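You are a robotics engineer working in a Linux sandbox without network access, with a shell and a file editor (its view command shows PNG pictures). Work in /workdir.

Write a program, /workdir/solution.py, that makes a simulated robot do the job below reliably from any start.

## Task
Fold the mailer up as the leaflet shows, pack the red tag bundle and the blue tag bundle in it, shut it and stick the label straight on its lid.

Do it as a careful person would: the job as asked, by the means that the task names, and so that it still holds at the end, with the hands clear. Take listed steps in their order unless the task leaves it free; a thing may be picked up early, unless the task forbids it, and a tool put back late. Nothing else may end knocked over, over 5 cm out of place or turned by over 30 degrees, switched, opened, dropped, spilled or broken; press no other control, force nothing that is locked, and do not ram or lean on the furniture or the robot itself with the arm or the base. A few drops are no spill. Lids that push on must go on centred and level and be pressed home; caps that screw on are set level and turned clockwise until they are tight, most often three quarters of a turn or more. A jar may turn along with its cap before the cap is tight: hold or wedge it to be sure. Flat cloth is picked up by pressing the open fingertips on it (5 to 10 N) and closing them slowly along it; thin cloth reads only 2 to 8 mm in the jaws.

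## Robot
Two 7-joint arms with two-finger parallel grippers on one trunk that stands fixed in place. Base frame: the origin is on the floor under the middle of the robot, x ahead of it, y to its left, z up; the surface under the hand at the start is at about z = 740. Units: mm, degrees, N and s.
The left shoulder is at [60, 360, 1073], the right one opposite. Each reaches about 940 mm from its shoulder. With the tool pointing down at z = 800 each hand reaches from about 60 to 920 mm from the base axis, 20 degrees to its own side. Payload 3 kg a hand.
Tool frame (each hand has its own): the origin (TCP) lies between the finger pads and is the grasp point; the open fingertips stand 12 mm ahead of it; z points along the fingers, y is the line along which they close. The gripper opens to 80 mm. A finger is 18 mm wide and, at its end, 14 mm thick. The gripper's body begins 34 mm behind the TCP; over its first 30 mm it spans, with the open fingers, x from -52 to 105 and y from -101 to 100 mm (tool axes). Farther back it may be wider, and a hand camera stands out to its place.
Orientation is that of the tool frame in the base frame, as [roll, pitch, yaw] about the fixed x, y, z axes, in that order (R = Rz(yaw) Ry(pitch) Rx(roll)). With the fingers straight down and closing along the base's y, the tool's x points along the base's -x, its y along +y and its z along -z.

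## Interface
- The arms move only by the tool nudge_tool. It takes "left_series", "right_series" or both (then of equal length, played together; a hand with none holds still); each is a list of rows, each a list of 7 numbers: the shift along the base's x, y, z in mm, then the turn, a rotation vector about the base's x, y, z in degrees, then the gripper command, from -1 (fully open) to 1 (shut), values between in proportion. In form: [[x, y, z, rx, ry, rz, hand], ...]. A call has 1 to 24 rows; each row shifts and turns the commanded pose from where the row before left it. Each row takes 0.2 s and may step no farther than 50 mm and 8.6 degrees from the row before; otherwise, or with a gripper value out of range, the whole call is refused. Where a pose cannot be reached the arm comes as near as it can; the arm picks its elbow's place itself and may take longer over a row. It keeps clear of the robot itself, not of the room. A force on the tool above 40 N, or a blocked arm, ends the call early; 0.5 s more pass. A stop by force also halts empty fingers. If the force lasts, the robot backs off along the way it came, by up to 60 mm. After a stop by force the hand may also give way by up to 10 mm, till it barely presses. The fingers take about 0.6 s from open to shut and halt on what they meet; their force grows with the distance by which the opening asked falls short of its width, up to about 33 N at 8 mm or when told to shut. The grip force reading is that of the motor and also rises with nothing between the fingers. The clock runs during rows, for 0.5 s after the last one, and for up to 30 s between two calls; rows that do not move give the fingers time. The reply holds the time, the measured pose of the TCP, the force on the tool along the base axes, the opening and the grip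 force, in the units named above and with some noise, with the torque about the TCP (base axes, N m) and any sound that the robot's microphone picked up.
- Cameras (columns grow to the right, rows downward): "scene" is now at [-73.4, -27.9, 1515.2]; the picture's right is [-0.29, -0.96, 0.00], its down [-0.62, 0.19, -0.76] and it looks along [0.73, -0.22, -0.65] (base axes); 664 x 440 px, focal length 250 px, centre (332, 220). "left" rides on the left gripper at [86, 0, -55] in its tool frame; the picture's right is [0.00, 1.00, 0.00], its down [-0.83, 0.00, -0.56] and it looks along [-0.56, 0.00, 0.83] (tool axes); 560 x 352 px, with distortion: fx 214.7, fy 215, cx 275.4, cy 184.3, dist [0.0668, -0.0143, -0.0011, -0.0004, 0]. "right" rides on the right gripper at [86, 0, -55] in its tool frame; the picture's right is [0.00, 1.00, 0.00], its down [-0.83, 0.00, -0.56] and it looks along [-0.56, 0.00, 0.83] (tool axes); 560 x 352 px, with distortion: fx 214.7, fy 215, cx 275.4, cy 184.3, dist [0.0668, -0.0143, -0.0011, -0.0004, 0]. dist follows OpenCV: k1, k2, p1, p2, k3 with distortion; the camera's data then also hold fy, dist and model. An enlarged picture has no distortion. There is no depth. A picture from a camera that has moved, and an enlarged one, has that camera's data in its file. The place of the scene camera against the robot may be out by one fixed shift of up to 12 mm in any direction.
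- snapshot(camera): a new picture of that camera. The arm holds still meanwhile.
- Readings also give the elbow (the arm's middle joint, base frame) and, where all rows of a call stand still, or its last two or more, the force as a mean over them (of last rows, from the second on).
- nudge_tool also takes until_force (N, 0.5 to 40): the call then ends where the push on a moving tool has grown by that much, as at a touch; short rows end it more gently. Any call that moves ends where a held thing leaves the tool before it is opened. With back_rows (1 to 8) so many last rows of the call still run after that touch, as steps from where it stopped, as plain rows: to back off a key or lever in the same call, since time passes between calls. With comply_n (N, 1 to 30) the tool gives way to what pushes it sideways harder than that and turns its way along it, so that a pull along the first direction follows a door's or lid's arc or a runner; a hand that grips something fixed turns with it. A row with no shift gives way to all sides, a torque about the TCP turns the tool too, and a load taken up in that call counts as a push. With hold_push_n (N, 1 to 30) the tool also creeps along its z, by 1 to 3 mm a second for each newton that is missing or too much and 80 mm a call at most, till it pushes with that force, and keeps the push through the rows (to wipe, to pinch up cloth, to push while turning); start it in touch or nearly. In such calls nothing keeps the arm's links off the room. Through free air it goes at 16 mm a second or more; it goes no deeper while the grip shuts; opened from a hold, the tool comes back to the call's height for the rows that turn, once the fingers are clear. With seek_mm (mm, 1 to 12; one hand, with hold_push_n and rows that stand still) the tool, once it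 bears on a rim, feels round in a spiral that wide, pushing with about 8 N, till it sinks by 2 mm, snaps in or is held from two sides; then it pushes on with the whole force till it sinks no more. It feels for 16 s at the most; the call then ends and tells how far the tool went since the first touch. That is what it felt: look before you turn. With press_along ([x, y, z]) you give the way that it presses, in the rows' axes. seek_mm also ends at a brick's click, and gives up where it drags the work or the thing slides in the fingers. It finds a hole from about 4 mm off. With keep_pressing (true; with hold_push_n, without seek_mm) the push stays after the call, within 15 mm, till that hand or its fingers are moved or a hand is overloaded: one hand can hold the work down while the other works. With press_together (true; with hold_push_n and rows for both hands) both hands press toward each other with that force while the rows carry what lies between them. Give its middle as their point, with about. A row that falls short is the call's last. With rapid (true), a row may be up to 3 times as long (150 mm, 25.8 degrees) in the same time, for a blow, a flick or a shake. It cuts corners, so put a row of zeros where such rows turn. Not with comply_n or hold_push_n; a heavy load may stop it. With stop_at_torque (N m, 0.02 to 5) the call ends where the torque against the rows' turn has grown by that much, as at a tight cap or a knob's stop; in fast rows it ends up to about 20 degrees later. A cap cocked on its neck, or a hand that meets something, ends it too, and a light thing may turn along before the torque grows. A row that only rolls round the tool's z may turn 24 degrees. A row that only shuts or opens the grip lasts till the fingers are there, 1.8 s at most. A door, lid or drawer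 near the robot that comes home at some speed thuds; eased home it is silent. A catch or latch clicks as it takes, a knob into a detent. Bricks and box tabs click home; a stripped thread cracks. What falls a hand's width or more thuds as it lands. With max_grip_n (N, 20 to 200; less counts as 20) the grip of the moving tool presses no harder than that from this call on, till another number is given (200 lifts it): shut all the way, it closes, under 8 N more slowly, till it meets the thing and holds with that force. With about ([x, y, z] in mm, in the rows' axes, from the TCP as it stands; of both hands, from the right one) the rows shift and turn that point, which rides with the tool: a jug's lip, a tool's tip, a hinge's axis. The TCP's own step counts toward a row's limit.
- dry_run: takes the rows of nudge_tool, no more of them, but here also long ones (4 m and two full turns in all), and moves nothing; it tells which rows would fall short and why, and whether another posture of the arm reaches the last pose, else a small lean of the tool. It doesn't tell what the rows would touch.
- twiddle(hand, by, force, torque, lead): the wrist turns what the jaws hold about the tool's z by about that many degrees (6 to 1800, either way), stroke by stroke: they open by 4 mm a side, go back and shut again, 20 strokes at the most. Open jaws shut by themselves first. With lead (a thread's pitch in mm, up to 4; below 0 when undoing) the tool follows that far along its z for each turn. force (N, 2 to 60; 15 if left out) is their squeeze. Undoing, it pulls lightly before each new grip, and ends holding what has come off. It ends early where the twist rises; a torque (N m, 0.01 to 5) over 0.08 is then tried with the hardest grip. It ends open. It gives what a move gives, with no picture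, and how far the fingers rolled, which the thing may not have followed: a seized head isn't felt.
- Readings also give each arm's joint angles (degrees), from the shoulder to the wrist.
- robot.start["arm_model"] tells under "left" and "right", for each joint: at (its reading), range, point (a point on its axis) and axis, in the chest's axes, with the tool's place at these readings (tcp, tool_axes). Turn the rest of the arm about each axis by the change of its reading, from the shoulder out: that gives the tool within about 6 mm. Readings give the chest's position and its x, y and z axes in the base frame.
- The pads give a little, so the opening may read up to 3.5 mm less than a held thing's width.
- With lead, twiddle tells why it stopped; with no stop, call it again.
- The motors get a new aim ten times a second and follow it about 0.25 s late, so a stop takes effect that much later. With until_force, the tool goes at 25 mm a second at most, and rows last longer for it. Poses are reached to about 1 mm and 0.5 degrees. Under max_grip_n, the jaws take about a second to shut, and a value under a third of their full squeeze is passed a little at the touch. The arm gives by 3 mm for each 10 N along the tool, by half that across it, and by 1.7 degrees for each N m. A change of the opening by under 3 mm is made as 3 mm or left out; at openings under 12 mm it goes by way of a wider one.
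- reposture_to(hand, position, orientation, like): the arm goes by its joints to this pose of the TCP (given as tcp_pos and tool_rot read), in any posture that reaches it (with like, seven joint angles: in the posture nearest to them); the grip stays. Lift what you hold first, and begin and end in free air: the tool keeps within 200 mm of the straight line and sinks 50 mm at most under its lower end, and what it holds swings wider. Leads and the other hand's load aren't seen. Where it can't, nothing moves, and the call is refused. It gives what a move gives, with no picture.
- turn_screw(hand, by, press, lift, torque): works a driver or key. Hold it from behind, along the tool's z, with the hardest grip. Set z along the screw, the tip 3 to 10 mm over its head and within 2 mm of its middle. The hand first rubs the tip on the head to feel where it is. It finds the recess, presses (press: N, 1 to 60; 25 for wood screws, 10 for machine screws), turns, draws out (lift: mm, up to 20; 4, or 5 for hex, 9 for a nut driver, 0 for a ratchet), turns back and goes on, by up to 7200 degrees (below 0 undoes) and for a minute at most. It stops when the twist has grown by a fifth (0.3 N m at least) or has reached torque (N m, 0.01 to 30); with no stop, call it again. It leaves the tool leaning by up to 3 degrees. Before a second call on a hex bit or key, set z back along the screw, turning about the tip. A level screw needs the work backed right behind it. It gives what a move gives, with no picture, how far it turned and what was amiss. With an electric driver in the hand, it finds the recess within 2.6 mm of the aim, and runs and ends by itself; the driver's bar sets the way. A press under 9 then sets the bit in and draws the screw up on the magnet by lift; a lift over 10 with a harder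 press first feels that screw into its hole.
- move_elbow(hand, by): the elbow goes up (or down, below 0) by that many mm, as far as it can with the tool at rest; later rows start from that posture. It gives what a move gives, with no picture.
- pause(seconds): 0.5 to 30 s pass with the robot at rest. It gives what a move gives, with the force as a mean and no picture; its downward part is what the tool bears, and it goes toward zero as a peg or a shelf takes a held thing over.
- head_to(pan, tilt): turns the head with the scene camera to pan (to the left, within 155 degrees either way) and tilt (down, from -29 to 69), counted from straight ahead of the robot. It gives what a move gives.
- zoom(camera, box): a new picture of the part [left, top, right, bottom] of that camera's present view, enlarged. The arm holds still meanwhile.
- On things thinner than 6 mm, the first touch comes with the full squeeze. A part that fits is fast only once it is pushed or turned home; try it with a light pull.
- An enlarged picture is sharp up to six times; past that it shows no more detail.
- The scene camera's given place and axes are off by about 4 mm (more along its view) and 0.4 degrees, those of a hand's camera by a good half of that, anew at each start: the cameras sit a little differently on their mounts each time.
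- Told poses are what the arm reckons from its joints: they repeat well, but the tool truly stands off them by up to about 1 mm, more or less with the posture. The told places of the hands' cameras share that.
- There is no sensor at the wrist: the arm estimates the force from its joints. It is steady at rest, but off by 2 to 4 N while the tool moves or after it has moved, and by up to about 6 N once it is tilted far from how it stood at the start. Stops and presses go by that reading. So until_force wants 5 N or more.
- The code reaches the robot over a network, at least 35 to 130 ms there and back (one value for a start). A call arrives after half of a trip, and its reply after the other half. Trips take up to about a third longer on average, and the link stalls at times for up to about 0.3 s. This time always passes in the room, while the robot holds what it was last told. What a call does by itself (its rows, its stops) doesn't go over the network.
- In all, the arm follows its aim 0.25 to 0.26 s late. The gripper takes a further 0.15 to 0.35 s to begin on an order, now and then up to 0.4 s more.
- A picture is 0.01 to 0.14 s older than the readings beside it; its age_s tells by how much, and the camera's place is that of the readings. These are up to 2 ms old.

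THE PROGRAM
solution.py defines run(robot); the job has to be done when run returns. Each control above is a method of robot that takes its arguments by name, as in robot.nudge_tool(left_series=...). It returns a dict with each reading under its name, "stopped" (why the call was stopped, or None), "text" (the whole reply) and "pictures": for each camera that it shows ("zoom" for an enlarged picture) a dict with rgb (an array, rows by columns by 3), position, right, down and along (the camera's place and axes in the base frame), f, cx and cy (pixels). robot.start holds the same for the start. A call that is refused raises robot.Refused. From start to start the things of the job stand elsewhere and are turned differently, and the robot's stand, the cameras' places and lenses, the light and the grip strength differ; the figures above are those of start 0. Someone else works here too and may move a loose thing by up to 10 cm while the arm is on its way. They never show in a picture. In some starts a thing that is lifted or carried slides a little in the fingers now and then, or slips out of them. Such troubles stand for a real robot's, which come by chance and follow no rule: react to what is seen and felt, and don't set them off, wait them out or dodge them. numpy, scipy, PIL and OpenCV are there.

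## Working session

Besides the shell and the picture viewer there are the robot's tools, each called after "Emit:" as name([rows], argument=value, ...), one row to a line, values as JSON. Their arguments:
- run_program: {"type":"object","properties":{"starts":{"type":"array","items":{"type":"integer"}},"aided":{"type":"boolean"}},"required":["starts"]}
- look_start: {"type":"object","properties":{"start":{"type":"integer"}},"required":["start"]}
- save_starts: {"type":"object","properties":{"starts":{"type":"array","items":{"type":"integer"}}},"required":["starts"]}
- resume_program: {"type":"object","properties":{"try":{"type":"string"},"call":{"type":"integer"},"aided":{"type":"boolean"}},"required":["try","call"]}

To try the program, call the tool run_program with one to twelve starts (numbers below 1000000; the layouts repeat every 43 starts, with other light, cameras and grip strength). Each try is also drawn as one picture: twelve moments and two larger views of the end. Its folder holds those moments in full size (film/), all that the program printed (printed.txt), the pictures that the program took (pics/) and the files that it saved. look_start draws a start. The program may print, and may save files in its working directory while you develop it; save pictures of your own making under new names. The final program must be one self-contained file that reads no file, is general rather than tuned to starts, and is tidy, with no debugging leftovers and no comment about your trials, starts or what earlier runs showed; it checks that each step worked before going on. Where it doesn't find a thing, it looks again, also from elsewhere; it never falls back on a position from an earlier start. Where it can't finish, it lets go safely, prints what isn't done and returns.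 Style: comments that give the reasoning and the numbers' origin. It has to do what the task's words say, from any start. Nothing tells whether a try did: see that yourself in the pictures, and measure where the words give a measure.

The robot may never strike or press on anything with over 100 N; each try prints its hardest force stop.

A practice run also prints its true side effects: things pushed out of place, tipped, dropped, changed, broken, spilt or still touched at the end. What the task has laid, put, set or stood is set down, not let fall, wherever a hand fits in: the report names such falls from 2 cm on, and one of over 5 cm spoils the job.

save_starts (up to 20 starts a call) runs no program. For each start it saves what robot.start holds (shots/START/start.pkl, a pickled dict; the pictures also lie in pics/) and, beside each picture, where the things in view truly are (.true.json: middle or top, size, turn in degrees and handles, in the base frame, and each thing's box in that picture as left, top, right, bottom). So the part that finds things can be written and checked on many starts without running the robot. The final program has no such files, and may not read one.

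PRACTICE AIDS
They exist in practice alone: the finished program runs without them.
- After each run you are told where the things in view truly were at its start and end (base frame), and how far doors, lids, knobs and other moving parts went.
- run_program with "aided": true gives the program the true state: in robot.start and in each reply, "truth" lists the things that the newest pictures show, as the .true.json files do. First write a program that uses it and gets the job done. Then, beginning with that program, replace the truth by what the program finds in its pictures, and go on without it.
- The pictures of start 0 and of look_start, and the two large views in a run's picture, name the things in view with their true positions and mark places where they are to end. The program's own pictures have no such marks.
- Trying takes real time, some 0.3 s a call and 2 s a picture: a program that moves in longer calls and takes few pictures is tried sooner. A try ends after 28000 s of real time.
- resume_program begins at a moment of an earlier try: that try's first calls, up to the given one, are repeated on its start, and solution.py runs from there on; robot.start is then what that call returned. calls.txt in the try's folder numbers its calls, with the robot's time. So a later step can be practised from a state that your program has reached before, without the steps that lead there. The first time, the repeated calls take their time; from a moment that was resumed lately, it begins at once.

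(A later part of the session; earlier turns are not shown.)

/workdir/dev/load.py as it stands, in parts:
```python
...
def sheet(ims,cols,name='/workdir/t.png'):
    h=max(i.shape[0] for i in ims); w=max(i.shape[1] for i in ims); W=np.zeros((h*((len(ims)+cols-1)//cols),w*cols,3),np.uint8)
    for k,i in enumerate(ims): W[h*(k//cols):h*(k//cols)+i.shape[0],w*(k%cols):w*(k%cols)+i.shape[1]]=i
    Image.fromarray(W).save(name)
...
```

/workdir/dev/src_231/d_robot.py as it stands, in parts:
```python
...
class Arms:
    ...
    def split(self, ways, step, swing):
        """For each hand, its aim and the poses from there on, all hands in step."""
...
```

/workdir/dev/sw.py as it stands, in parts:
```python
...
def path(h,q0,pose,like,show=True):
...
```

View /workdir/dev/last_232.png

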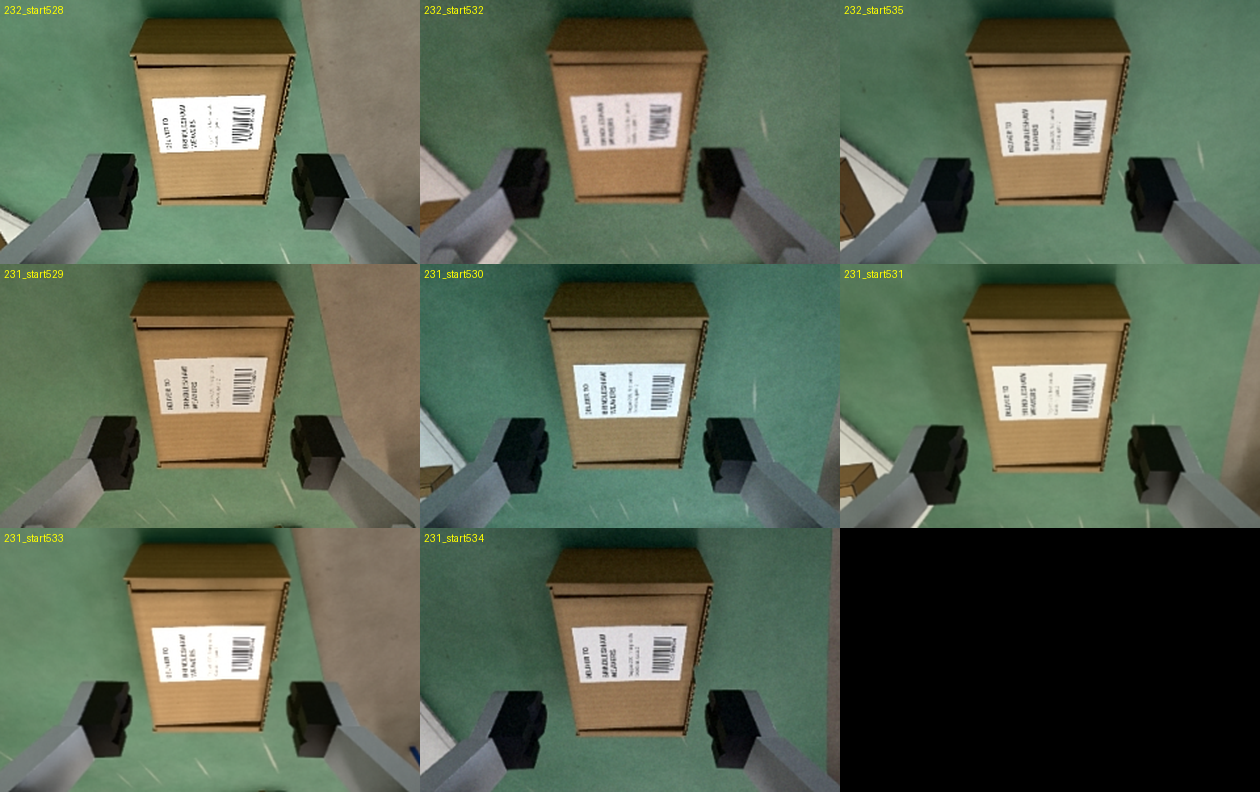

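Emit:
run_program(starts=[536,537,538,539,540,541,542,543])

```text
start 536: the program ran to its end; ended at 773 s after 378 calls; force stops 1, the hardest at 40 N; side effects: none; picture: runs/233_start536/film.png
truly, at the start (base frame, mm): mailer middle [573.0, -86.0, 741.0], turned 36.0 degrees; red tag bundle middle [493.0, 199.0, 748.0], turned -7.0 degrees; mailer inside top [571.0, -83.0, 743.0], turned 36.0 degrees; blue tag bundle middle [580.0, 300.0, 748.0], turned -168.0 degrees; label middle [637.0, -421.0, 815.0], turned -64.0 degrees; label feeder middle [673.0, -403.0, 777.0], turned -64.0 degrees; mailer right lid wing middle [555.0, 104.0, 741.0], turned to 0.0 degrees (shut 90.0, open 0.0); mailer tuck flap middle [431.0, 108.0, 741.0], turned to -0.0 degrees (shut 90.0, open 0.0); mailer lid middle [477.0, 45.0, 741.0], turned to -0.0 degrees (shut 90.0, open 0.0); mailer right back ear middle [613.0, 43.0, 741.0], turned to 0.0 degrees (shut 90.0, open 0.0); mailer left front ear middle [534.0, -216.0, 741.0], turned to -0.0 degrees (shut 90.0, open 0.0); mailer front wall middle [622.0, -153.0, 741.0], turned to 0.0 degrees (shut 90.0, open 0.0); mailer back wall middle [524.0, -20.0, 741.0], turned to -0.0 degrees (shut 90.0, open 0.0); head plate middle [590.0, 447.0, 758.0], turned 0.0 degrees; mailer left outer wall middle [479.0, -156.0, 741.0], turned to -0.0 degrees (shut 90.0, open 0.0); mailer left wall top middle [453.0, -174.0, 741.0], turned to 0.0 degrees (shut 90.0, open 0.0)
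truly, at the end (base frame, mm): mailer middle [596.0, -58.0, 741.0], turned -111.0 degrees; red tag bundle middle [588.0, -88.0, 751.0], turned -22.0 degrees; mailer inside top [599.0, -60.0, 743.0], turned -111.0 degrees; blue tag bundle middle [611.0, -32.0, 751.0], turned 158.0 degrees; label middle [588.0, -81.0, 799.0], turned -111.0 degrees; head plate middle [590.0, 447.0, 758.0], turned 0.0 degrees; stripper plate middle [590.0, 525.0, 756.0], turned 0.0 degrees; plate rest middle [590.0, 486.0, 746.0], turned -90.0 degrees; label feeder middle [673.0, -403.0, 777.0], turned -64.0 degrees; hole punch middle [625.0, 620.0, 770.0], turned -90.0 degrees; mailer right wall top middle [565.0, -138.0, 799.0], turned to 89.9 degrees (shut 90.0, open 0.0); punch block middle [625.0, 620.0, 762.0], turned -90.0 degrees; stop pin middle [670.0, 620.0, 788.0], turned -90.0 degrees; mailer right outer wall middle [564.0, -141.0, 770.0], turned to 89.5 degrees (shut 90.0, open 0.0); mailer right front ear middle [537.0, -127.0, 769.0], turned to 89.5 degrees (shut 90.0, open 0.0); mailer right lid wing middle [569.0, -131.0, 775.0], turned to 88.9 degrees (shut 90.0, open 0.0)
truly, parts that move: mailer right lid wing turns from 90 (shut) to 0 (open) degrees: 0 at the start, -1.4 to 155.2 on the way, 88.9 at the end; mailer tuck flap turns from 90 (shut) to 0 (open) degrees: -0 at the start, -15.4 to 122.1 on the way, 88 at the end; mailer lid turns from 90 (shut) to 0 (open) degrees: -0 at the start, -46.1 to 91.5 on the way, 91.5 at the end; mailer right back ear turns from 90 (shut) to 0 (open) degrees: 0 at the start, -8.1 to 128.4 on the way, 89.5 at the end; mailer left front ear turns from 90 (shut) to 0 (open) degrees: -0 at the start, -65.5 to 156 on the way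, 89.5 at the end; mailer front wall turns from 90 (shut) to 0 (open) degrees: 0 at the start, 0 to 159.4 on the way, 89.3 at the end; mailer back wall turns from 90 (shut) to 0 (open) degrees: -0 at the start, -0 to 91.3 on the way, 91 at the end; mailer left outer wall turns from 90 (shut) to 0 (open) degrees: -0 at the start, -6.7 to 90.4 on the way, 89.5 at the end

start 537: the program ran to its end; ended at 784 s after 374 calls; force stops 4, the hardest at 40 N; side effects: none; picture: runs/233_start537/film.png
truly, at the start (base frame, mm): mailer middle [592.0, -59.0, 741.0], turned -55.0 degrees; red tag bundle middle [517.0, 329.0, 748.0], turned 54.0 degrees; mailer inside top [595.0, -56.0, 743.0], turned -55.0 degrees; blue tag bundle middle [534.0, 224.0, 748.0], turned -152.0 degrees; label middle [560.0, -412.0, 815.0], turned -80.0 degrees; mailer left inner wall middle [490.0, 89.0, 741.0], turned to 0.0 degrees (shut 90.0, open 0.0); mailer left wall top middle [507.0, 64.0, 741.0], turned to 0.0 degrees (shut 90.0, open 0.0); mailer left outer wall middle [525.0, 38.0, 741.0], turned to -0.0 degrees (shut 90.0, open 0.0); mailer left back ear middle [597.0, 77.0, 741.0], turned to 0.0 degrees (shut 90.0, open 0.0); mailer right front ear middle [587.0, -194.0, 741.0], turned to -0.0 degrees (shut 90.0, open 0.0); label feeder middle [600.0, -405.0, 777.0], turned -80.0 degrees; mailer right wall top middle [677.0, -181.0, 741.0], turned to 0.0 degrees (shut 90.0, open 0.0); mailer right outer wall middle [659.0, -155.0, 741.0], turned to -0.0 degrees (shut 90.0, open 0.0); mailer right inner wall middle [694.0, -207.0, 741.0], turned to 0.0 degrees (shut 90.0, open 0.0); mailer left lid wing middle [671.0, 115.0, 741.0], turned to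 0.0 degrees (shut 90.0, open 0.0); mailer left front ear middle [464.0, -16.0, 741.0], turned to -0.0 degrees (shut 90.0, open 0.0)
truly, at the end (base frame, mm): mailer middle [590.0, -52.0, 741.0], turned -109.0 degrees; red tag bundle middle [583.0, -85.0, 751.0], turned 161.0 degrees; mailer inside top [594.0, -54.0, 743.0], turned -109.0 degrees; blue tag bundle middle [603.0, -30.0, 751.0], turned 162.0 degrees; label middle [583.0, -73.0, 798.0], turned -109.0 degrees; label feeder middle [600.0, -405.0, 777.0], turned -80.0 degrees; head plate middle [590.0, 497.0, 758.0], turned 0.0 degrees; plate rest middle [590.0, 536.0, 746.0], turned -90.0 degrees; stripper plate middle [590.0, 575.0, 756.0], turned 0.0 degrees; mailer right wall top middle [562.0, -133.0, 799.0], turned to 88.7 degrees (shut 90.0, open 0.0); mailer right outer wall middle [561.0, -136.0, 770.0], turned to 89.5 degrees (shut 90.0, open 0.0); mailer right front ear middle [534.0, -123.0, 769.0], turned to 89.5 degrees (shut 90.0, open 0.0); mailer right lid wing middle [566.0, -126.0, 775.0], turned to 88.9 degrees (shut 90.0, open 0.0); mailer right inner wall middle [564.0, -129.0, 771.0], turned to 90.6 degrees (shut 90.0, open 0.0); mailer right back ear middle [591.0, -142.0, 768.0], turned to 89.5 degrees (shut 90.0, open 0.0); punch block middle [625.0, 670.0, 762.0], turned -90.0 degrees
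truly, parts that move: mailer left inner wall turns from 90 (shut) to 0 (open) degrees: 0 at the start, -2.8 to 111.5 on the way, 90.3 at the end; mailer left wall top turns from 90 (shut) to 0 (open) degrees: 0 at the start, -3.3 to 99.4 on the way, 88.9 at the end; mailer left outer wall turns from 90 (shut) to 0 (open) degrees: -0 at the start, -6.9 to 90.4 on the way, 89.5 at the end; mailer left back ear turns from 90 (shut) to 0 (open) degrees: 0 at the start, -1.1 to 133.9 on the way, 89.5 at the end; mailer right front ear turns from 90 (shut) to 0 (open) degrees: -0 at the start, -57.8 to 143.1 on the way, 89.5 at the end; mailer right wall top turns from 90 (shut) to 0 (open) degrees: 0 at the start, -2.4 to 92.9 on the way, 88.7 at the end; mailer right outer wall turns from 90 (shut) to 0 (open) degrees: -0 at the start, -5.4 to 90.4 on the way, 89.5 at the end; mailer right inner wall turns from 90 (shut) to 0 (open) degrees: 0 at the start, -1.9 to 109.9 on the way, 90.6 at the end

start 538: the program ran to its end; ended at 768 s after 359 calls; force stops 2, the hardest at 40 N; side effects: none; picture: runs/233_start538/film.png
truly, at the start (base frame, mm): mailer middle [395.0, -186.0, 741.0], turned -79.0 degrees; red tag bundle middle [385.0, 119.0, 748.0], turned -170.0 degrees; mailer inside top [399.0, -185.0, 743.0], turned -79.0 degrees; blue tag bundle middle [538.0, 239.0, 748.0], turned -139.0 degrees; label middle [590.0, -419.0, 815.0], turned -106.0 degrees; mailer right outer wall middle [418.0, -301.0, 741.0], turned to -0.0 degrees (shut 90.0, open 0.0); mailer right wall top middle [424.0, -332.0, 741.0], turned to 0.0 degrees (shut 90.0, open 0.0); mailer right back ear middle [496.0, -277.0, 741.0], turned to 0.0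 degrees (shut 90.0, open 0.0); mailer right inner wall middle [430.0, -363.0, 741.0], turned to 0.0 degrees (shut 90.0, open 0.0); mailer right front ear middle [337.0, -308.0, 741.0], turned to -0.0 degrees (shut 90.0, open 0.0); mailer back wall middle [476.0, -170.0, 741.0], turned to -0.0 degrees (shut 90.0, open 0.0); mailer right lid wing middle [575.0, -250.0, 741.0], turned to 0.0 degrees (shut 90.0, open 0.0); mailer front wall middle [315.0, -202.0, 741.0], turned to 0.0 degrees (shut 90.0, open 0.0); mailer lid middle [556.0, -154.0, 741.0], turned to -0.0 degrees (shut 90.0, open 0.0); label feeder middle [629.0, -431.0, 777.0], turned -106.0 degrees; mailer left back ear middle [454.0, -64.0, 741.0], turned to 0.0 degrees (shut 90.0, open 0.0)
truly, at the end (base frame, mm): mailer middle [528.0, -51.0, 741.0], turned -109.0 degrees; red tag bundle middle [524.0, -81.0, 751.0], turned 161.0 degrees; mailer inside top [532.0, -52.0, 743.0], turned -109.0 degrees; blue tag bundle middle [543.0, -26.0, 751.0], turned -18.0 degrees; label middle [521.0, -68.0, 798.0], turned -108.0 degrees; stripper plate middle [490.0, 475.0, 756.0], turned 0.0 degrees; hole punch middle [525.0, 570.0, 770.0], turned -90.0 degrees; stop pin middle [570.0, 570.0, 788.0], turned -90.0 degrees; head plate middle [490.0, 397.0, 758.0], turned 0.0 degrees; plate rest middle [490.0, 436.0, 746.0], turned -90.0 degrees; punch block middle [525.0, 570.0, 762.0], turned -90.0 degrees; stop pin middle [615.0, 570.0, 788.0], turned -90.0 degrees; label feeder middle [629.0, -431.0, 777.0], turned -106.0 degrees; mailer right wall top middle [501.0, -132.0, 799.0], turned to 88.5 degrees (shut 90.0, open 0.0); mailer right outer wall middle [499.0, -135.0, 770.0], turned to 89.5 degrees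 (shut 90.0, open 0.0); mailer right back ear middle [529.0, -141.0, 768.0], turned to 89.5 degrees (shut 90.0, open 0.0)
truly, parts that move: mailer right outer wall turns from 90 (shut) to 0 (open) degrees: -0 at the start, -5 to 90.4 on the way, 89.5 at the end; mailer right wall top turns from 90 (shut) to 0 (open) degrees: 0 at the start, -1.6 to 95.6 on the way, 88.5 at the end; mailer right back ear turns from 90 (shut) to 0 (open) degrees: 0 at the start, -8.2 to 135 on the way, 89.5 at the end; mailer right inner wall turns from 90 (shut) to 0 (open) degrees: 0 at the start, -1.2 to 110.9 on the way, 90.8 at the end; mailer right front ear turns from 90 (shut) to 0 (open) degrees: -0 at the start, -60.7 to 150.2 on the way, 89.5 at the end; mailer back wall turns from 90 (shut) to 0 (open) degrees: -0 at the start, -0 to 91.3 on the way, 91 at the end; mailer right lid wing turns from 90 (shut) to 0 (open) degrees: 0 at the start, -1.4 to 159 on the way, 88.9 at the end; mailer front wall turns from 90 (shut) to 0 (open) degrees: 0 at the start, 0 to 158 on the way, 89.3 at the end

start 539: the program ran to its end; ended at 853 s after 416 calls; force stops 0; side effects: none; picture: runs/233_start539/film.png
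truly, at the start (base frame, mm): mailer middle [581.0, -50.0, 741.0], turned -130.0 degrees; red tag bundle middle [550.0, 184.0, 748.0], turned 43.0 degrees; mailer inside top [584.0, -53.0, 743.0], turned -130.0 degrees; blue tag bundle middle [762.0, 236.0, 748.0], turned 78.0 degrees; label middle [595.0, -436.0, 815.0], turned -70.0 degrees; mailer right back ear middle [573.0, -185.0, 741.0], turned to 0.0 degrees (shut 90.0, open 0.0); mailer right wall top middle [485.0, -164.0, 741.0], turned to 0.0 degrees (shut 90.0, open 0.0); mailer right inner wall middle [464.0, -188.0, 741.0], turned to 0.0 degrees (shut 90.0, open 0.0); mailer right outer wall middle [505.0, -140.0, 741.0], turned to -0.0 degrees (shut 90.0, open 0.0); mailer right lid wing middle [643.0, -231.0, 741.0], turned to 0.0 degrees (shut 90.0, open 0.0); mailer back wall middle [644.0, -103.0, 741.0], turned to -0.0 degrees (shut 90.0, open 0.0); mailer right front ear middle [449.0, -81.0, 741.0], turned to -0.0 degrees (shut 90.0, open 0.0); label feeder middle [633.0, -423.0, 777.0], turned -70.0 degrees; mailer lid middle [706.0, -155.0, 741.0], turned to -0.0 degrees (shut 90.0, open 0.0); mailer tuck flap middle [765.0, -205.0, 741.0], turned to -0.0 degrees (shut 90.0, open 0.0); mailer front wall middle [518.0, 3.0, 741.0], turned to 0.0 degrees (shut 90.0, open 0.0)
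truly, at the end (base frame, mm): mailer middle [598.0, -30.0, 741.0], turned -106.0 degrees; red tag bundle middle [595.0, -63.0, 751.0], turned 164.0 degrees; mailer inside top [602.0, -32.0, 743.0], turned -106.0 degrees; blue tag bundle middle [611.0, -7.0, 751.0], turned 165.0 degrees; label middle [593.0, -49.0, 798.0], turned -105.0 degrees; label feeder middle [633.0, -423.0, 777.0], turned -70.0 degrees; head plate middle [640.0, 497.0, 758.0], turned 0.0 degrees; plate rest middle [640.0, 536.0, 746.0], turned -90.0 degrees; stripper plate middle [640.0, 575.0, 756.0], turned 0.0 degrees; mailer right wall top middle [575.0, -112.0, 799.0], turned to 87.2 degrees (shut 90.0, open 0.0); mailer right outer wall middle [574.0, -116.0, 770.0], turned to 89.5 degrees (shut 90.0, open 0.0); mailer right inner wall middle [576.0, -109.0, 771.0], turned to 92.0 degrees (shut 90.0, open 0.0); mailer right lid wing middle [578.0, -105.0, 775.0], turned to 88.9 degrees (shut 90.0, open 0.0); punch block middle [675.0, 670.0, 762.0], turned -90.0 degrees; stop pin middle [765.0, 670.0, 788.0], turned -90.0 degrees; mailer lid middle [599.0, -31.0, 796.0], turned to 91.5 degrees (shut 90.0, open 0.0)
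truly, parts that move: mailer right back ear turns from 90 (shut) to 0 (open) degrees: 0 at the start, -8.4 to 134.7 on the way, 89.5 at the end; mailer right wall top turns from 90 (shut) to 0 (open) degrees: 0 at the start, -1.2 to 99 on the way, 87.2 at the end; mailer right inner wall turns from 90 (shut) to 0 (open) degrees: 0 at the start, -0.9 to 109 on the way, 92 at the end; mailer right outer wall turns from 90 (shut) to 0 (open) degrees: -0 at the start, -5 to 90.4 on the way, 89.5 at the end; mailer right lid wing turns from 90 (shut) to 0 (open) degrees: 0 at the start, -1.3 to 154.4 on the way, 88.9 at the end; mailer back wall turns from 90 (shut) to 0 (open) degrees: -0 at the start, -0 to 91.3 on the way, 91 at the end; mailer right front ear turns from 90 (shut) to 0 (open) degrees: -0 at the start, -66 to 147.8 on the way, 89.5 at the end; mailer lid turns from 90 (shut) to 0 (open) degrees: -0 at the start, -45.7 to 91.5 on the way, 91.5 at the end

start 540: the program ran to its end; ended at 854 s after 414 calls; force stops 0; side effects: none; picture: runs/233_start540/film.png
truly, at the start (base frame, mm): mailer middle [598.0, -170.0, 741.0], turned 21.0 degrees; red tag bundle middle [581.0, 274.0, 748.0], turned 1.0 degrees; mailer inside top [596.0, -167.0, 743.0], turned 21.0 degrees; blue tag bundle middle [615.0, 190.0, 748.0], turned 23.0 degrees; label middle [559.0, -483.0, 815.0], turned -64.0 degrees; mailer left front ear middle [525.0, -285.0, 741.0], turned to -0.0 degrees (shut 90.0, open 0.0); label feeder middle [596.0, -466.0, 777.0], turned -64.0 degrees; mailer front wall middle [627.0, -247.0, 741.0], turned to 0.0 degrees (shut 90.0, open 0.0); mailer left outer wall middle [488.0, -212.0, 741.0], turned to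 -0.0 degrees (shut 90.0, open 0.0); mailer left wall top middle [458.0, -223.0, 741.0], turned to -0.0 degrees (shut 90.0, open 0.0); mailer left inner wall middle [429.0, -234.0, 741.0], turned to -0.0 degrees (shut 90.0, open 0.0); mailer right front ear middle [728.0, -208.0, 741.0], turned to -0.0 degrees (shut 90.0, open 0.0); mailer left back ear middle [468.0, -133.0, 741.0], turned to 0.0 degrees (shut 90.0, open 0.0); mailer back wall middle [569.0, -93.0, 741.0], turned to -0.0 degrees (shut 90.0, open 0.0); mailer tuck flap middle [513.0, 55.0, 741.0], turned to -0.0 degrees (shut 90.0, open 0.0); mailer right outer wall middle [707.0, -129.0, 741.0], turned to -0.0 degrees (shut 90.0, open 0.0)
truly, at the end (base frame, mm): mailer middle [592.0, -52.0, 741.0], turned -109.0 degrees; red tag bundle middle [588.0, -80.0, 751.0], turned -20.0 degrees; mailer inside top [596.0, -53.0, 743.0], turned -109.0 degrees; blue tag bundle middle [607.0, -25.0, 751.0], turned -19.0 degrees; label middle [603.0, -76.0, 799.0], turned -109.0 degrees; label feeder middle [596.0, -466.0, 777.0], turned -64.0 degrees; head plate middle [640.0, 447.0, 758.0], turned 0.0 degrees; stripper plate middle [640.0, 525.0, 756.0], turned 0.0 degrees; plate rest middle [640.0, 486.0, 746.0], turned -90.0 degrees; hole punch middle [630.0, 620.0, 770.0], turned -90.0 degrees; mailer right wall top middle [565.0, -132.0, 799.0], turned to 87.3 degrees (shut 90.0, open 0.0); hole punch middle [675.0, 620.0, 770.0], turned -90.0 degrees; mailer right outer wall middle [563.0, -136.0, 770.0], turned to 89.5 degrees (shut 90.0, open 0.0); mailer right front ear middle [536.0, -122.0, 769.0], turned to 89.5 degrees (shut 90.0, open 0.0); mailer right lid wing middle [568.0, -125.0, 775.0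], turned to 88.9 degrees (shut 90.0, open 0.0); mailer right inner wall middle [566.0, -129.0, 771.0], turned to 92.0 degrees (shut 90.0, open 0.0)
truly, parts that move: mailer left front ear turns from 90 (shut) to 0 (open) degrees: -0 at the start, -70.2 to 146.7 on the way, 89.5 at the end; mailer front wall turns from 90 (shut) to 0 (open) degrees: 0 at the start, 0 to 160.5 on the way, 89.4 at the end; mailer left outer wall turns from 90 (shut) to 0 (open) degrees: -0 at the start, -5.4 to 90.4 on the way, 89.5 at the end; mailer left wall top turns from 90 (shut) to 0 (open) degrees: -0 at the start, -2.4 to 99.3 on the way, 90.7 at the end; mailer left inner wall turns from 90 (shut) to 0 (open) degrees: -0 at the start, -2 to 99.6 on the way, 88.6 at the end; mailer right front ear turns from 90 (shut) to 0 (open) degrees: -0 at the start, -70.2 to 150.5 on the way, 89.5 at the end; mailer left back ear turns from 90 (shut) to 0 (open) degrees: 0 at the start, -1.3 to 129.1 on the way, 89.5 at the end; mailer back wall turns from 90 (shut) to 0 (open) degrees: -0 at the start, -0 to 91.4 on the way, 91 at the end

start 541: the program ran to its end; ended at 748 s after 356 calls; force stops 0; side effects: none; picture: runs/233_start541/film.png
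truly, at the start (base frame, mm): mailer middle [594.0, 1.0, 741.0], turned -111.0 degrees; red tag bundle middle [866.0, 290.0, 748.0], turned -177.0 degrees; mailer inside top [598.0, 0.0, 743.0], turned -111.0 degrees; blue tag bundle middle [770.0, 162.0, 748.0], turned -175.0 degrees; label middle [591.0, -361.0, 815.0], turned -103.0 degrees; mailer right inner wall middle [530.0, -167.0, 741.0], turned to 0.0 degrees (shut 90.0, open 0.0); mailer right wall top middle [541.0, -138.0, 741.0], turned to 0.0 degrees (shut 90.0, open 0.0); mailer right outer wall middle [553.0, -108.0, 741.0], turned to -0.0 degrees (shut 90.0, open 0.0); label feeder middle [631.0, -370.0, 777.0], turned -103.0 degrees; mailer right front ear middle [480.0, -72.0, 741.0], turned to -0.0 degrees (shut 90.0, open 0.0); mailer right back ear middle [632.0, -129.0, 741.0], turned to 0.0 degrees (shut 90.0, open 0.0); mailer right lid wing middle [713.0, -149.0, 741.0], turned to 0.0 degrees (shut 90.0, open 0.0); mailer front wall middle [518.0, 30.0, 741.0], turned to 0.0 degrees (shut 90.0, open 0.0); mailer left inner wall middle [658.0, 169.0, 741.0], turned to 0.0 degrees (shut 90.0, open 0.0); mailer back wall middle [672.0, -28.0, 741.0], turned to -0.0 degrees (shut 90.0, open 0.0); mailer left wall top middle [647.0, 140.0, 741.0], turned to 0.0 degrees (shut 90.0, open 0.0)
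truly, at the end (base frame, mm): mailer middle [605.0, -60.0, 741.0], turned -111.0 degrees; red tag bundle middle [598.0, -91.0, 751.0], turned 158.0 degrees; mailer inside top [608.0, -62.0, 743.0], turned -111.0 degrees; blue tag bundle middle [620.0, -34.0, 751.0], turned 160.0 degrees; label middle [596.0, -81.0, 799.0], turned -110.0 degrees; label feeder middle [631.0, -370.0, 777.0], turned -103.0 degrees; mailer right wall top middle [575.0, -140.0, 799.0], turned to 90.2 degrees (shut 90.0, open 0.0); head plate middle [690.0, 497.0, 758.0], turned 0.0 degrees; mailer right outer wall middle [574.0, -143.0, 770.0], turned to 89.5 degrees (shut 90.0, open 0.0); mailer right front ear middle [546.0, -129.0, 769.0], turned to 89.5 degrees (shut 90.0, open 0.0); mailer right lid wing middle [578.0, -133.0, 775.0], turned to 88.9 degrees (shut 90.0, open 0.0); mailer right inner wall middle [576.0, -136.0, 770.0], turned to 89.1 degrees (shut 90.0, open 0.0); plate rest middle [690.0, 536.0, 746.0], turned -90.0 degrees; stripper plate middle [690.0, 575.0, 756.0], turned 0.0 degrees; mailer right back ear middle [603.0, -150.0, 768.0], turned to 89.5 degrees (shut 90.0, open 0.0); hole punch middle [725.0, 670.0, 770.0], turned -90.0 degrees
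truly, parts that move: mailer right inner wall turns from 90 (shut) to 0 (open) degrees: 0 at the start, -0.2 to 110.7 on the way, 89.1 at the end; mailer right wall top turns from 90 (shut) to 0 (open) degrees: 0 at the start, -0.5 to 93.3 on the way, 90.2 at the end; mailer right outer wall turns from 90 (shut) to 0 (open) degrees: -0 at the start, -19 to 90.4 on the way, 89.5 at the end; mailer right front ear turns from 90 (shut) to 0 (open) degrees: -0 at the start, -66.9 to 141.7 on the way, 89.5 at the end; mailer right back ear turns from 90 (shut) to 0 (open) degrees: 0 at the start, -3.9 to 123 on the way, 89.5 at the end; mailer right lid wing turns from 90 (shut) to 0 (open) degrees: 0 at the start, 0 to 154.5 on the way, 88.9 at the end; mailer front wall turns from 90 (shut) to 0 (open) degrees: 0 at the start, 0 to 159.7 on the way, 89.4 at the end; mailer left inner wall turns from 90 (shut) to 0 (open) degrees: 0 at the start, -2.2 to 107.6 on the way, 90.1 at the end

start 542: the program ran to its end; ended at 838 s after 403 calls; force stops 0; side effects: none; picture: runs/233_start542/film.png
truly, at the start (base frame, mm): mailer middle [698.0, -137.0, 741.0], turned 88.0 degrees; red tag bundle middle [575.0, 274.0, 748.0], turned -75.0 degrees; mailer inside top [694.0, -136.0, 743.0], turned 88.0 degrees; blue tag bundle middle [555.0, 92.0, 748.0], turned -35.0 degrees; label middle [488.0, -504.0, 815.0], turned -115.0 degrees; mailer left lid wing middle [530.0, -228.0, 741.0], turned to 0.0 degrees (shut 90.0, open 0.0); label feeder middle [525.0, -521.0, 777.0], turned -115.0 degrees; mailer right inner wall middle [705.0, 43.0, 741.0], turned to 0.0 degrees (shut 90.0, open 0.0); mailer left back ear middle [613.0, -242.0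, 741.0], turned to 0.0 degrees (shut 90.0, open 0.0); mailer right wall top middle [704.0, 12.0, 741.0], turned to 0.0 degrees (shut 90.0, open 0.0); mailer tuck flap middle [457.0, -127.0, 741.0], turned to -0.0 degrees (shut 90.0, open 0.0); mailer lid middle [535.0, -130.0, 741.0], turned to -0.0 degrees (shut 90.0, open 0.0); mailer right outer wall middle [703.0, -20.0, 741.0], turned to -0.0 degrees (shut 90.0, open 0.0); mailer right back ear middle [621.0, -25.0, 741.0], turned to 0.0 degrees (shut 90.0, open 0.0); mailer left inner wall middle [691.0, -317.0, 741.0], turned to 0.0 degrees (shut 90.0, open 0.0); head plate middle [590.0, 397.0, 758.0], turned 0.0 degrees
truly, at the end (base frame, mm): mailer middle [617.0, -60.0, 741.0], turned -108.0 degrees; red tag bundle middle [612.0, -89.0, 751.0], turned -18.0 degrees; mailer inside top [621.0, -61.0, 743.0], turned -108.0 degrees; blue tag bundle middle [631.0, -31.0, 751.0], turned -18.0 degrees; label middle [610.0, -74.0, 798.0], turned -107.0 degrees; hole punch middle [535.0, 570.0, 770.0], turned -90.0 degrees; hole punch middle [580.0, 570.0, 770.0], turned -90.0 degrees; stripper plate middle [590.0, 475.0, 756.0], turned 0.0 degrees; label feeder middle [525.0, -521.0, 777.0], turned -115.0 degrees; head plate middle [590.0, 397.0, 758.0], turned 0.0 degrees; hole punch middle [625.0, 570.0, 770.0], turned -90.0 degrees; plate rest middle [590.0, 436.0, 746.0], turned -90.0 degrees; punch block middle [625.0, 570.0, 762.0], turned -90.0 degrees; stop pin middle [670.0, 570.0, 788.0], turned -90.0 degrees; mailer right wall top middle [591.0, -141.0, 799.0], turned to 88.5 degrees (shut 90.0, open 0.0); stop pin middle [715.0, 570.0, 788.0], turned -90.0 degrees
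truly, parts that move: mailer left lid wing turns from 90 (shut) to 0 (open) degrees: 0 at the start, -1.8 to 157.4 on the way, 88.9 at the end; mailer right inner wall turns from 90 (shut) to 0 (open) degrees: 0 at the start, -2.6 to 100.7 on the way, 90.8 at the end; mailer left back ear turns from 90 (shut) to 0 (open) degrees: 0 at the start, -1.2 to 124.7 on the way, 89.5 at the end; mailer right wall top turns from 90 (shut) to 0 (open) degrees: 0 at the start, -3 to 98.9 on the way, 88.5 at the end; mailer tuck flap turns from 90 (shut) to 0 (open) degrees: -0 at the start, -17.6 to 113.4 on the way, 88 at the end; mailer lid turns from 90 (shut) to 0 (open) degrees: -0 at the start, -46.1 to 91.5 on the way, 91.5 at the end; mailer right outer wall turns from 90 (shut) to 0 (open) degrees: -0 at the start, -6.3 to 90.5 on the way, 89.5 at the end; mailer right back ear turns from 90 (shut) to 0 (open) degrees: 0 at the start, -7.1 to 133.4 on the way, 89.5 at the end

start 543: the program ran to its end; ended at 536 s after 264 calls; force stops 1, the hardest at 40 N; side effects: none; picture: runs/233_start543/film.png
truly, at the start (base frame, mm): mailer middle [488.0, -134.0, 741.0], turned 76.0 degrees; red tag bundle middle [499.0, 140.0, 748.0], turned 61.0 degrees; mailer inside top [484.0, -133.0, 743.0], turned 76.0 degrees; blue tag bundle middle [663.0, 161.0, 748.0], turned -44.0 degrees; label middle [439.0, -499.0, 815.0], turned -62.0 degrees; mailer right inner wall middle [533.0, 40.0, 741.0], turned to 0.0 degrees (shut 90.0, open 0.0); mailer right wall top middle [525.0, 10.0, 741.0], turned to 0.0 degrees (shut 90.0, open 0.0); mailer right outer wall middle [517.0, -21.0, 741.0], turned to -0.0 degrees (shut 90.0, open 0.0);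 mailer right back ear middle [436.0, -9.0, 741.0], turned to 0.0 degrees (shut 90.0, open 0.0); mailer right front ear middle [594.0, -50.0, 741.0], turned to -0.0 degrees (shut 90.0, open 0.0); mailer left front ear middle [539.0, -260.0, 741.0], turned to -0.0 degrees (shut 90.0, open 0.0); mailer left wall top middle [451.0, -279.0, 741.0], turned to 0.0 degrees (shut 90.0, open 0.0); mailer left inner wall middle [443.0, -309.0, 741.0], turned to 0.0 degrees (shut 90.0, open 0.0); label feeder middle [475.0, -480.0, 777.0], turned -62.0 degrees; mailer left outer wall middle [459.0, -248.0, 741.0], turned to -0.0 degrees (shut 90.0, open 0.0); mailer right lid wing middle [353.0, 1.0, 741.0], turned to 0.0 degrees (shut 90.0, open 0.0)
truly, at the end (base frame, mm): mailer middle [466.0, -55.0, 741.0], turned -108.0 degrees; red tag bundle middle [656.0, 340.0, 748.0], turned -180.0 degrees; mailer inside top [470.0, -56.0, 743.0], turned -108.0 degrees; blue tag bundle middle [659.0, 420.0, 748.0], turned 0.0 degrees; label middle [439.0, -499.0, 815.0], turned -62.0 degrees; mailer tuck flap middle [511.0, -70.0, 928.0], turned to -3.6 degrees (shut 90.0, open 0.0); mailer right lid wing middle [484.0, -164.0, 852.0], turned to -1.1 degrees (shut 90.0, open 0.0); mailer left lid wing middle [545.0, 22.0, 852.0], turned to -0.8 degrees (shut 90.0, open 0.0); mailer lid middle [514.0, -71.0, 851.0], turned to 4.4 degrees (shut 90.0, open 0.0); mailer right wall top middle [439.0, -136.0, 799.0], turned to 89.5 degrees (shut 90.0, open 0.0); mailer right back ear middle [468.0, -145.0, 769.0], turned to 89.5 degrees (shut 90.0, open 0.0); mailer left front ear middle [466.0, 39.0, 768.0], turned to 81.1 degrees (shut 90.0, open 0.0); mailer right inner wall middle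 [441.0, -132.0, 771.0], turned to 89.8 degrees (shut 90.0, open 0.0); mailer left back ear middle [526.0, 24.0, 769.0], turned to 69.2 degrees (shut 90.0, open 0.0); mailer right outer wall middle [438.0, -139.0, 770.0], turned to 89.5 degrees (shut 90.0, open 0.0); mailer back wall middle [518.0, -72.0, 770.0], turned to 89.5 degrees (shut 90.0, open 0.0)
truly, parts that move: mailer right inner wall turns from 90 (shut) to 0 (open) degrees: 0 at the start, -3 to 99.4 on the way, 89.8 at the end; mailer right wall top turns from 90 (shut) to 0 (open) degrees: 0 at the start, -3.6 to 98.7 on the way, 89.5 at the end; mailer right outer wall turns from 90 (shut) to 0 (open) degrees: -0 at the start, -7.3 to 90.5 on the way, 89.5 at the end; mailer right back ear turns from 90 (shut) to 0 (open) degrees: 0 at the start, -6.6 to 134.5 on the way, 89.5 at the end; mailer right front ear turns from 90 (shut) to 0 (open) degrees: -0 at the start, -69.1 to 155.8 on the way, 89.5 at the end; mailer left front ear turns from 90 (shut) to 0 (open) degrees: -0 at the start, -69.1 to 143.3 on the way, 81.1 at the end; mailer left wall top turns from 90 (shut) to 0 (open) degrees: 0 at the start, -2.5 to 27.8 on the way, 27.4 at the end; mailer left inner wall turns from 90 (shut) to 0 (open) degrees: 0 at the start, -2.1 to 10.4 on the way, -0.7 at the end
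Stopped: the left wall's tabs do not click into the floor. Not done: the left wall, the lid's wings, the tuck flap, packing the bundles, shutting the lid, the label.
```

```bash
cd /workdir; cat runs/233_start540/printed.txt; ls runs/233_start540/pics | grep png | tail -9 | tr '\n' ' '; echo; tail -42 runs/233_start540/calls.txt | awk '{printf "%s:%s ",$1,substr($4,1,4)}'; echo; ls runs/233_start543/pics | grep png | tail -8 | tr '\n' ' '; echo; tail -75 runs/233_start543/calls.txt | awk '{printf "%s:%s@%d ",$1,substr($4,1,4),$2}'; python3 - <<'E'
import sys; sys.path.insert(0,'/workdir/dev')
from load import *
import os
a=sorted(glob.glob('runs/233_start540/pics/*.png'))[-6:]; b=sorted(glob.glob('runs/233_start543/pics/*.png'))[-3:]
ims=[]
for f in a+b:
    im=cv2.resize(np.array(Image.open(f).convert('RGB')),(448,282)); cv2.putText(im,f.split('/')[1][-3:]+' '+os.path.basename(f)[:-4],(4,14),0,.45,(255,255,0),1); ims.append(im)
sheet(ims,3)
E
```

```text
406_right.png 422_right.png 425_right.png 428_right.png 437_right.png 440_left.png 444_right.png 455_right.png 465_right.png 
373:repo 374:nudg 375:snap 376:repo 377:repo 378:snap 379:nudg 380:nudg 381:nudg 382:nudg 383:nudg 384:nudg 385:nudg 386:snap 387:repo 388:nudg 389:snap 390:repo 391:repo 392:nudg 393:snap 394:nudg 395:nudg 396:nudg 397:nudg 398:nudg 399:nudg 400:nudg 401:repo 402:paus 403:snap 404:nudg 405:nudg 406:nudg 407:nudg 408:nudg 409:nudg 410:nudg 411:nudg 412:nudg 413:snap 414:repo 
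210_right.png 213_right.png 231_right.png 235_right.png 238_left.png 254_left.png 264_left.png 267_left.png 
190:nudg@346 191:nudg@348 192:nudg@351 193:nudg@354 194:snap@354 195:repo@356 196:nudg@357 197:snap@357 198:nudg@361 199:nudg@363 200:snap@363 201:repo@365 202:nudg@367 203:nudg@368 204:nudg@373 205:paus@378 206:nudg@380 207:nudg@385 208:nudg@387 209:nudg@392 210:nudg@394 211:paus@398 212:nudg@401 213:nudg@404 214:snap@404 215:repo@407 216:nudg@409 217:nudg@411 218:nudg@413 219:nudg@417 220:paus@420 221:nudg@422 222:nudg@425 223:snap@425 224:nudg@427 225:nudg@429 226:snap@429 227:nudg@432 228:nudg@434 229:nudg@439 230:nudg@440 231:nudg@443 232:nudg@444 233:nudg@448 234:nudg@452 235:nudg@453 236:nudg@457 237:nudg@460 238:nudg@461 239:nudg@465 240:nudg@469 241:nudg@470 242:nudg@474 243:nudg@477 244:nudg@478 245:nudg@482 246:nudg@486 247:nudg@487 248:nudg@491 249:nudg@494 250:nudg@495 251:nudg@499 252:nudg@503 253:nudg@504 254:nudg@508 255:nudg@511 256:nudg@512 257:nudg@516 258:nudg@520 259:nudg@521 260:nudg@525 261:nudg@528 262:nudg@529 263:nudg@533 264:nudg@536 
```

View /workdir/t.png

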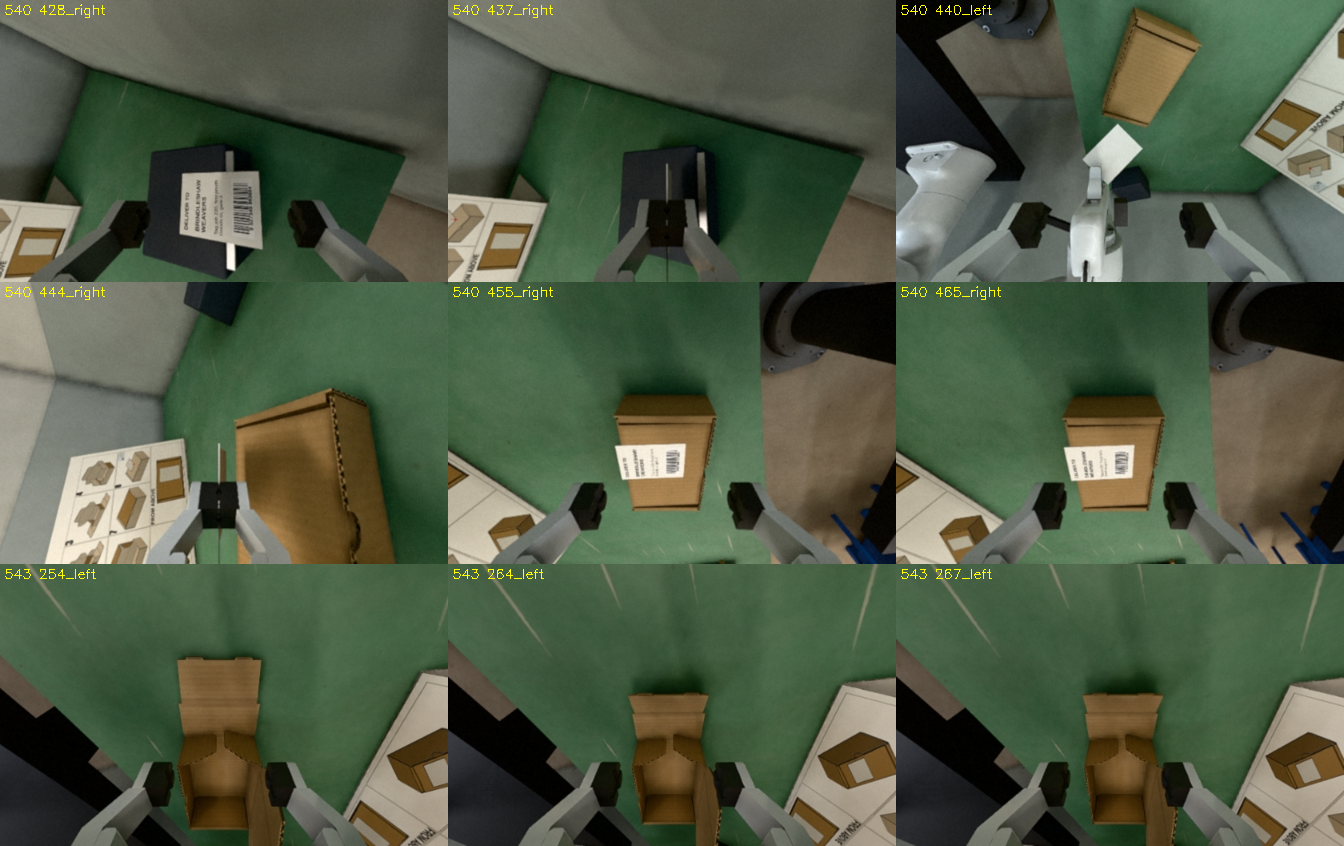

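```bash
cd /workdir; sed -n 1,100p src/b_card.py | grep -v '^$' | tail -62; grep -n "^class Fit" -A78 src/c_vision.py; grep -n "def carried" -A10 src/c_vision.py
```

```text
    panels = {'floor': (None, (0, 0), X, oblong(-WIDTH, WIDTH, -DEPTH, DEPTH)),
              'front': ('floor', (0, -DEPTH), -X, oblong(-85, 85, -111, -DEPTH)),
              'back': ('floor', (0, DEPTH), X, oblong(-85, 85, DEPTH, 111)),
              'lid': ('back', (0, 111), X, oblong(-77.5, 77.5, 111, 215.6)),
              'tuck': ('lid', (0, 215.6), X, tuck)}
    for side, s in (('right', 1), ('left', -1)):
        for name, parent, x, outline in (
                ('front ear', 'front', 85, [(x, -y) for x, y in ear]),
                ('back ear', 'back', 85, ear),
                ('wing', 'lid', 77, wing),
                ('outer', 'floor', WIDTH, oblong(WIDTH, 145.3, -55.7, 55.7)),
                ('top', side + ' outer', 145.3, oblong(145.3, 152, -52, 52)),
                ('inner', side + ' top', 152, [(152, -52), (209, -49), (209, 49), (152, 52)])):
            panels[f'{side} {name}'] = (parent, (s * x, 0), -s * Y, [(s * u, v) for u, v in outline])
    return panels
PANELS = list_panels()
def panel_poses(folds):
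    """One 4 x 4 matrix for each panel, from the flat blank to the mailer folded by these angles."""
    poses = {None: np.eye(4)}
    for name, (parent, point, axis, _) in PANELS.items():
        poses[name] = poses[parent]
        if folds.get(name):
            crease, fold = np.array([*point, HALF_CARD]), np.eye(4)
            fold[:3, :3] = turn(axis, folds[name])
            fold[:3, 3] = crease - fold[:3, :3] @ crease
            poses[name] = poses[parent] @ fold
    return np.array([poses[name] for name in PANELS])
class Shape:
    """Flat faces and points along their borders, each riding on one part (a panel) of a thing."""
    def __init__(self, outlines, heights, poses):
        self.poses, self.faces = poses, []
        border, inside = [], []
        for part, outline in enumerate(np.array(o, float) for o in outlines):
            for z in heights:
                self.faces.append((part, np.c_[outline, np.full(len(outline), z)]))
                for a, b in zip(outline, np.roll(outline, -1, 0)):
                    count = max(1, int(np.linalg.norm(b - a) / 5))
                    along = (b - a) / np.linalg.norm(b - a)
                    border += [(part, *(a + (b - a) * (k + .5) / count), z, *along, 0) for k in range(count)]
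            low, high = outline.min(0) + 5, outline.max(0) - 5
            inside += [(part, x, y, max(heights))
                       for x in np.linspace(low[0], high[0], int((high - low)[0] / 20) + 2)
                       for y in np.linspace(low[1], high[1], int((high - low)[1] / 20) + 2)
                       if cv2.pointPolygonTest(outline.astype(np.float32), (x, y), True) > 3]
        self.border, self.inside = np.array(border), np.array(inside)
    def place(self, rows, frame, folds):
        """Base coordinates of rows of (part, x, y, z)."""
        poses = self.poses(folds)[rows[:, 0].astype(int)]
        return frame.to_base(np.einsum('nij,nj->ni', poses[:, :3, :3], rows[:, 1:4]) + poses[:, :3, 3])
    def polygons(self, frame, folds):
        poses = self.poses(folds)
        return [frame.to_base(face @ poses[part, :3, :3].T + poses[part, :3, 3]) for part, face in self.faces]
MAILER = Shape([panel[3] for panel in PANELS.values()], (0, 2 * HALF_CARD), panel_poses)
def level_pose(folds):
    """Pose of a level face at the height folds['z']."""
    pose = np.eye(4)
    pose[2, 3] = folds['z']
    return pose[None]
BUNDLE = Shape([oblong(-46, 46, -19.5, 19.5)], (0,), level_pose)    # the top tag
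LABEL = Shape([oblong(-30, 30, -42.5, 42.5)], (0,), level_pose)     # its text reads upright from -y
BUNDLE_HEIGHT = 17.0
FEEDER_HEIGHT = 75.0
152:class Fit:
153-    """A shape laid on its outline in some views.
154-
155-    `loose` gives, for each fold to be measured along with the place, how many degrees its guess may be off.
156-    With `mounts` (one camera name for each view) those cameras' mounting errors are solved for too.
157-    """
158-
159-    def __init__(self, views, shape, frame, folds=None, loose=None, colours=card_on_table,
160-                 reaches=(12, 6, 3, 2), mounts=()):
161-        folds, loose, names = folds or {}, loose or {}, sorted(set(mounts))
162-        start = np.array([frame.x, frame.y, frame.yaw, *(folds[k] for k in loose), *np.zeros(6 * len(names))])
163-        # A hand camera is said to be off by about 2 mm and 0.25 degrees.
164-        spread = np.array([30, 30, 15, *loose.values(), *[2, 2, 3, .25, .25, .25] * len(names)])
165-
166-        def unpack(state):
167-            self.frame = Frame(*state[:3])
168-            self.folds = {**folds, **dict(zip(loose, state[3:]))}
169-            self.mounts = dict(zip(names, state[3 + len(loose):].reshape(-1, 6)))
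170-            for view, name in zip(views, mounts):
171-                view.mount = self.mounts[name]
172-
173-        def misses(state):
174-            unpack(state)
175-            return np.concatenate([
176-                ((view.project(shape.place(rows, self.frame, self.folds)) - pixels) * across).sum(1)
177-                for view, (rows, pixels, across) in zip(views, pairs)])
178-
179-        state = start
180-        for reach in reaches:
181-            unpack(state)
182-            pairs = [match_border(view, shape, self.frame, self.folds, colours, reach) for view in views]
183-            # Neighbouring points err alike, so each counts for less than its half pixel of scatter suggests.
184-            state = optimize.least_squares(
185-                lambda s: np.r_[misses(s) / 2, (s - start) / spread], state,
186-                loss='soft_l1', f_scale=reach / 8, x_scale=spread, max_nfev=12).x
187-        self.views, self.support = views, int((abs(misses(state)) < 1.2).sum())
188-        # The share of the thing's surface where the ground shows instead: near zero if the fit is right.
189-        # Faces that are seen within 10 degrees of edge-on tell nothing.
190-        inside = shape.place(shape.inside, self.frame, self.folds)
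191-        normals = shape.place(shape.inside + (0, 0, 0, 1), self.frame, self.folds) - inside
192-
193-        def bare(view):
194-            rays = inside - view.camera()[0]
195-            facing = abs((rays * normals).sum(1)) > sin(10) * np.linalg.norm(rays, axis=1)
196-            return (view.sample(colours(view)[1] & view.clear, view.project(inside)) * facing).mean()
197-
198-        self.bare = max(map(bare, views))
199-
200-    def merit(self):
201-        return self.support * (1 - 5 * self.bare)
202-
203-
204-def patches(mask):
205-    """(frame, length, width) of each patch of a mask on the grid MAP; the frame's x runs along the length."""
206-    mask = cv2.morphologyEx(mask.astype(np.uint8), cv2.MORPH_CLOSE, np.ones((5, 5), np.uint8))   # closes over print
207-    mask = cv2.morphologyEx(mask, cv2.MORPH_OPEN, cv2.getStructuringElement(cv2.MORPH_ELLIPSE, (7, 7)))  # drops glints
208-    labels, count = ndimage.label(mask)
209-    for k in range(1, count + 1):
210-        (x, y), (a, b), yaw = cv2.minAreaRect(MAP[labels == k][:, :2].astype(np.float32))
211-        yield Frame(x, y, yaw + 90 * (b > a)), max(a, b) + CELL, min(a, b) + CELL
212-
213-
214-def see_edge(view):
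215-    """x of the table's front edge, which runs square to the robot; None if too little of it shows."""
216-    green = view.from_above(view.green) > .5
217-    other = (view.from_above(np.ones_like(view.green)) > .5) & ~green
218-    # Every place votes that has 24 mm of green beyond it and as much of something else before it.
219-    begins = np.all([np.roll(green, -k, 0) & np.roll(other, k + 1, 0) for k in range(8)], 0)
220-    votes = (begins & (abs(MAP[..., 1]) < 550))[8:-8].sum(1)
221-    x = MAP[8:-8, 0, 0] - CELL / 2
222-    peak = np.convolve(votes, np.ones(5), 'same').argmax()
223-    near = abs(x - x[peak]) < 7
224-    if votes[near].sum() < 80:
225-        return None
226-    # From in front, the green begins at the foot of the top's front face.
227-    x, place = np.average(x[near], weights=votes[near]), view.camera()[0]
228-    return x + max(x - place[0], 0) * TOP_THICKNESS / (place[2] - TABLE)
229-
230-
51:    def carried(self, old, new):
52-        """The same picture, with the camera and all that it sees carried along from one pose to another."""
53-        rotation = new.axes @ old.axes.T
54-        view = copy.copy(self)
55-        view.data = {**self.data, **{k: rotation @ self.data[k] for k in ('right', 'down', 'along')},
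56-                     'position': new.place + rotation @ (self.data['position'] - old.place)}
57-        return view
58-
59-    def project(self, points, mount=None):
60-        """Pixels of base points; those behind or far beside the camera land well outside the picture."""
61-        place, axes = self.camera(mount)
```

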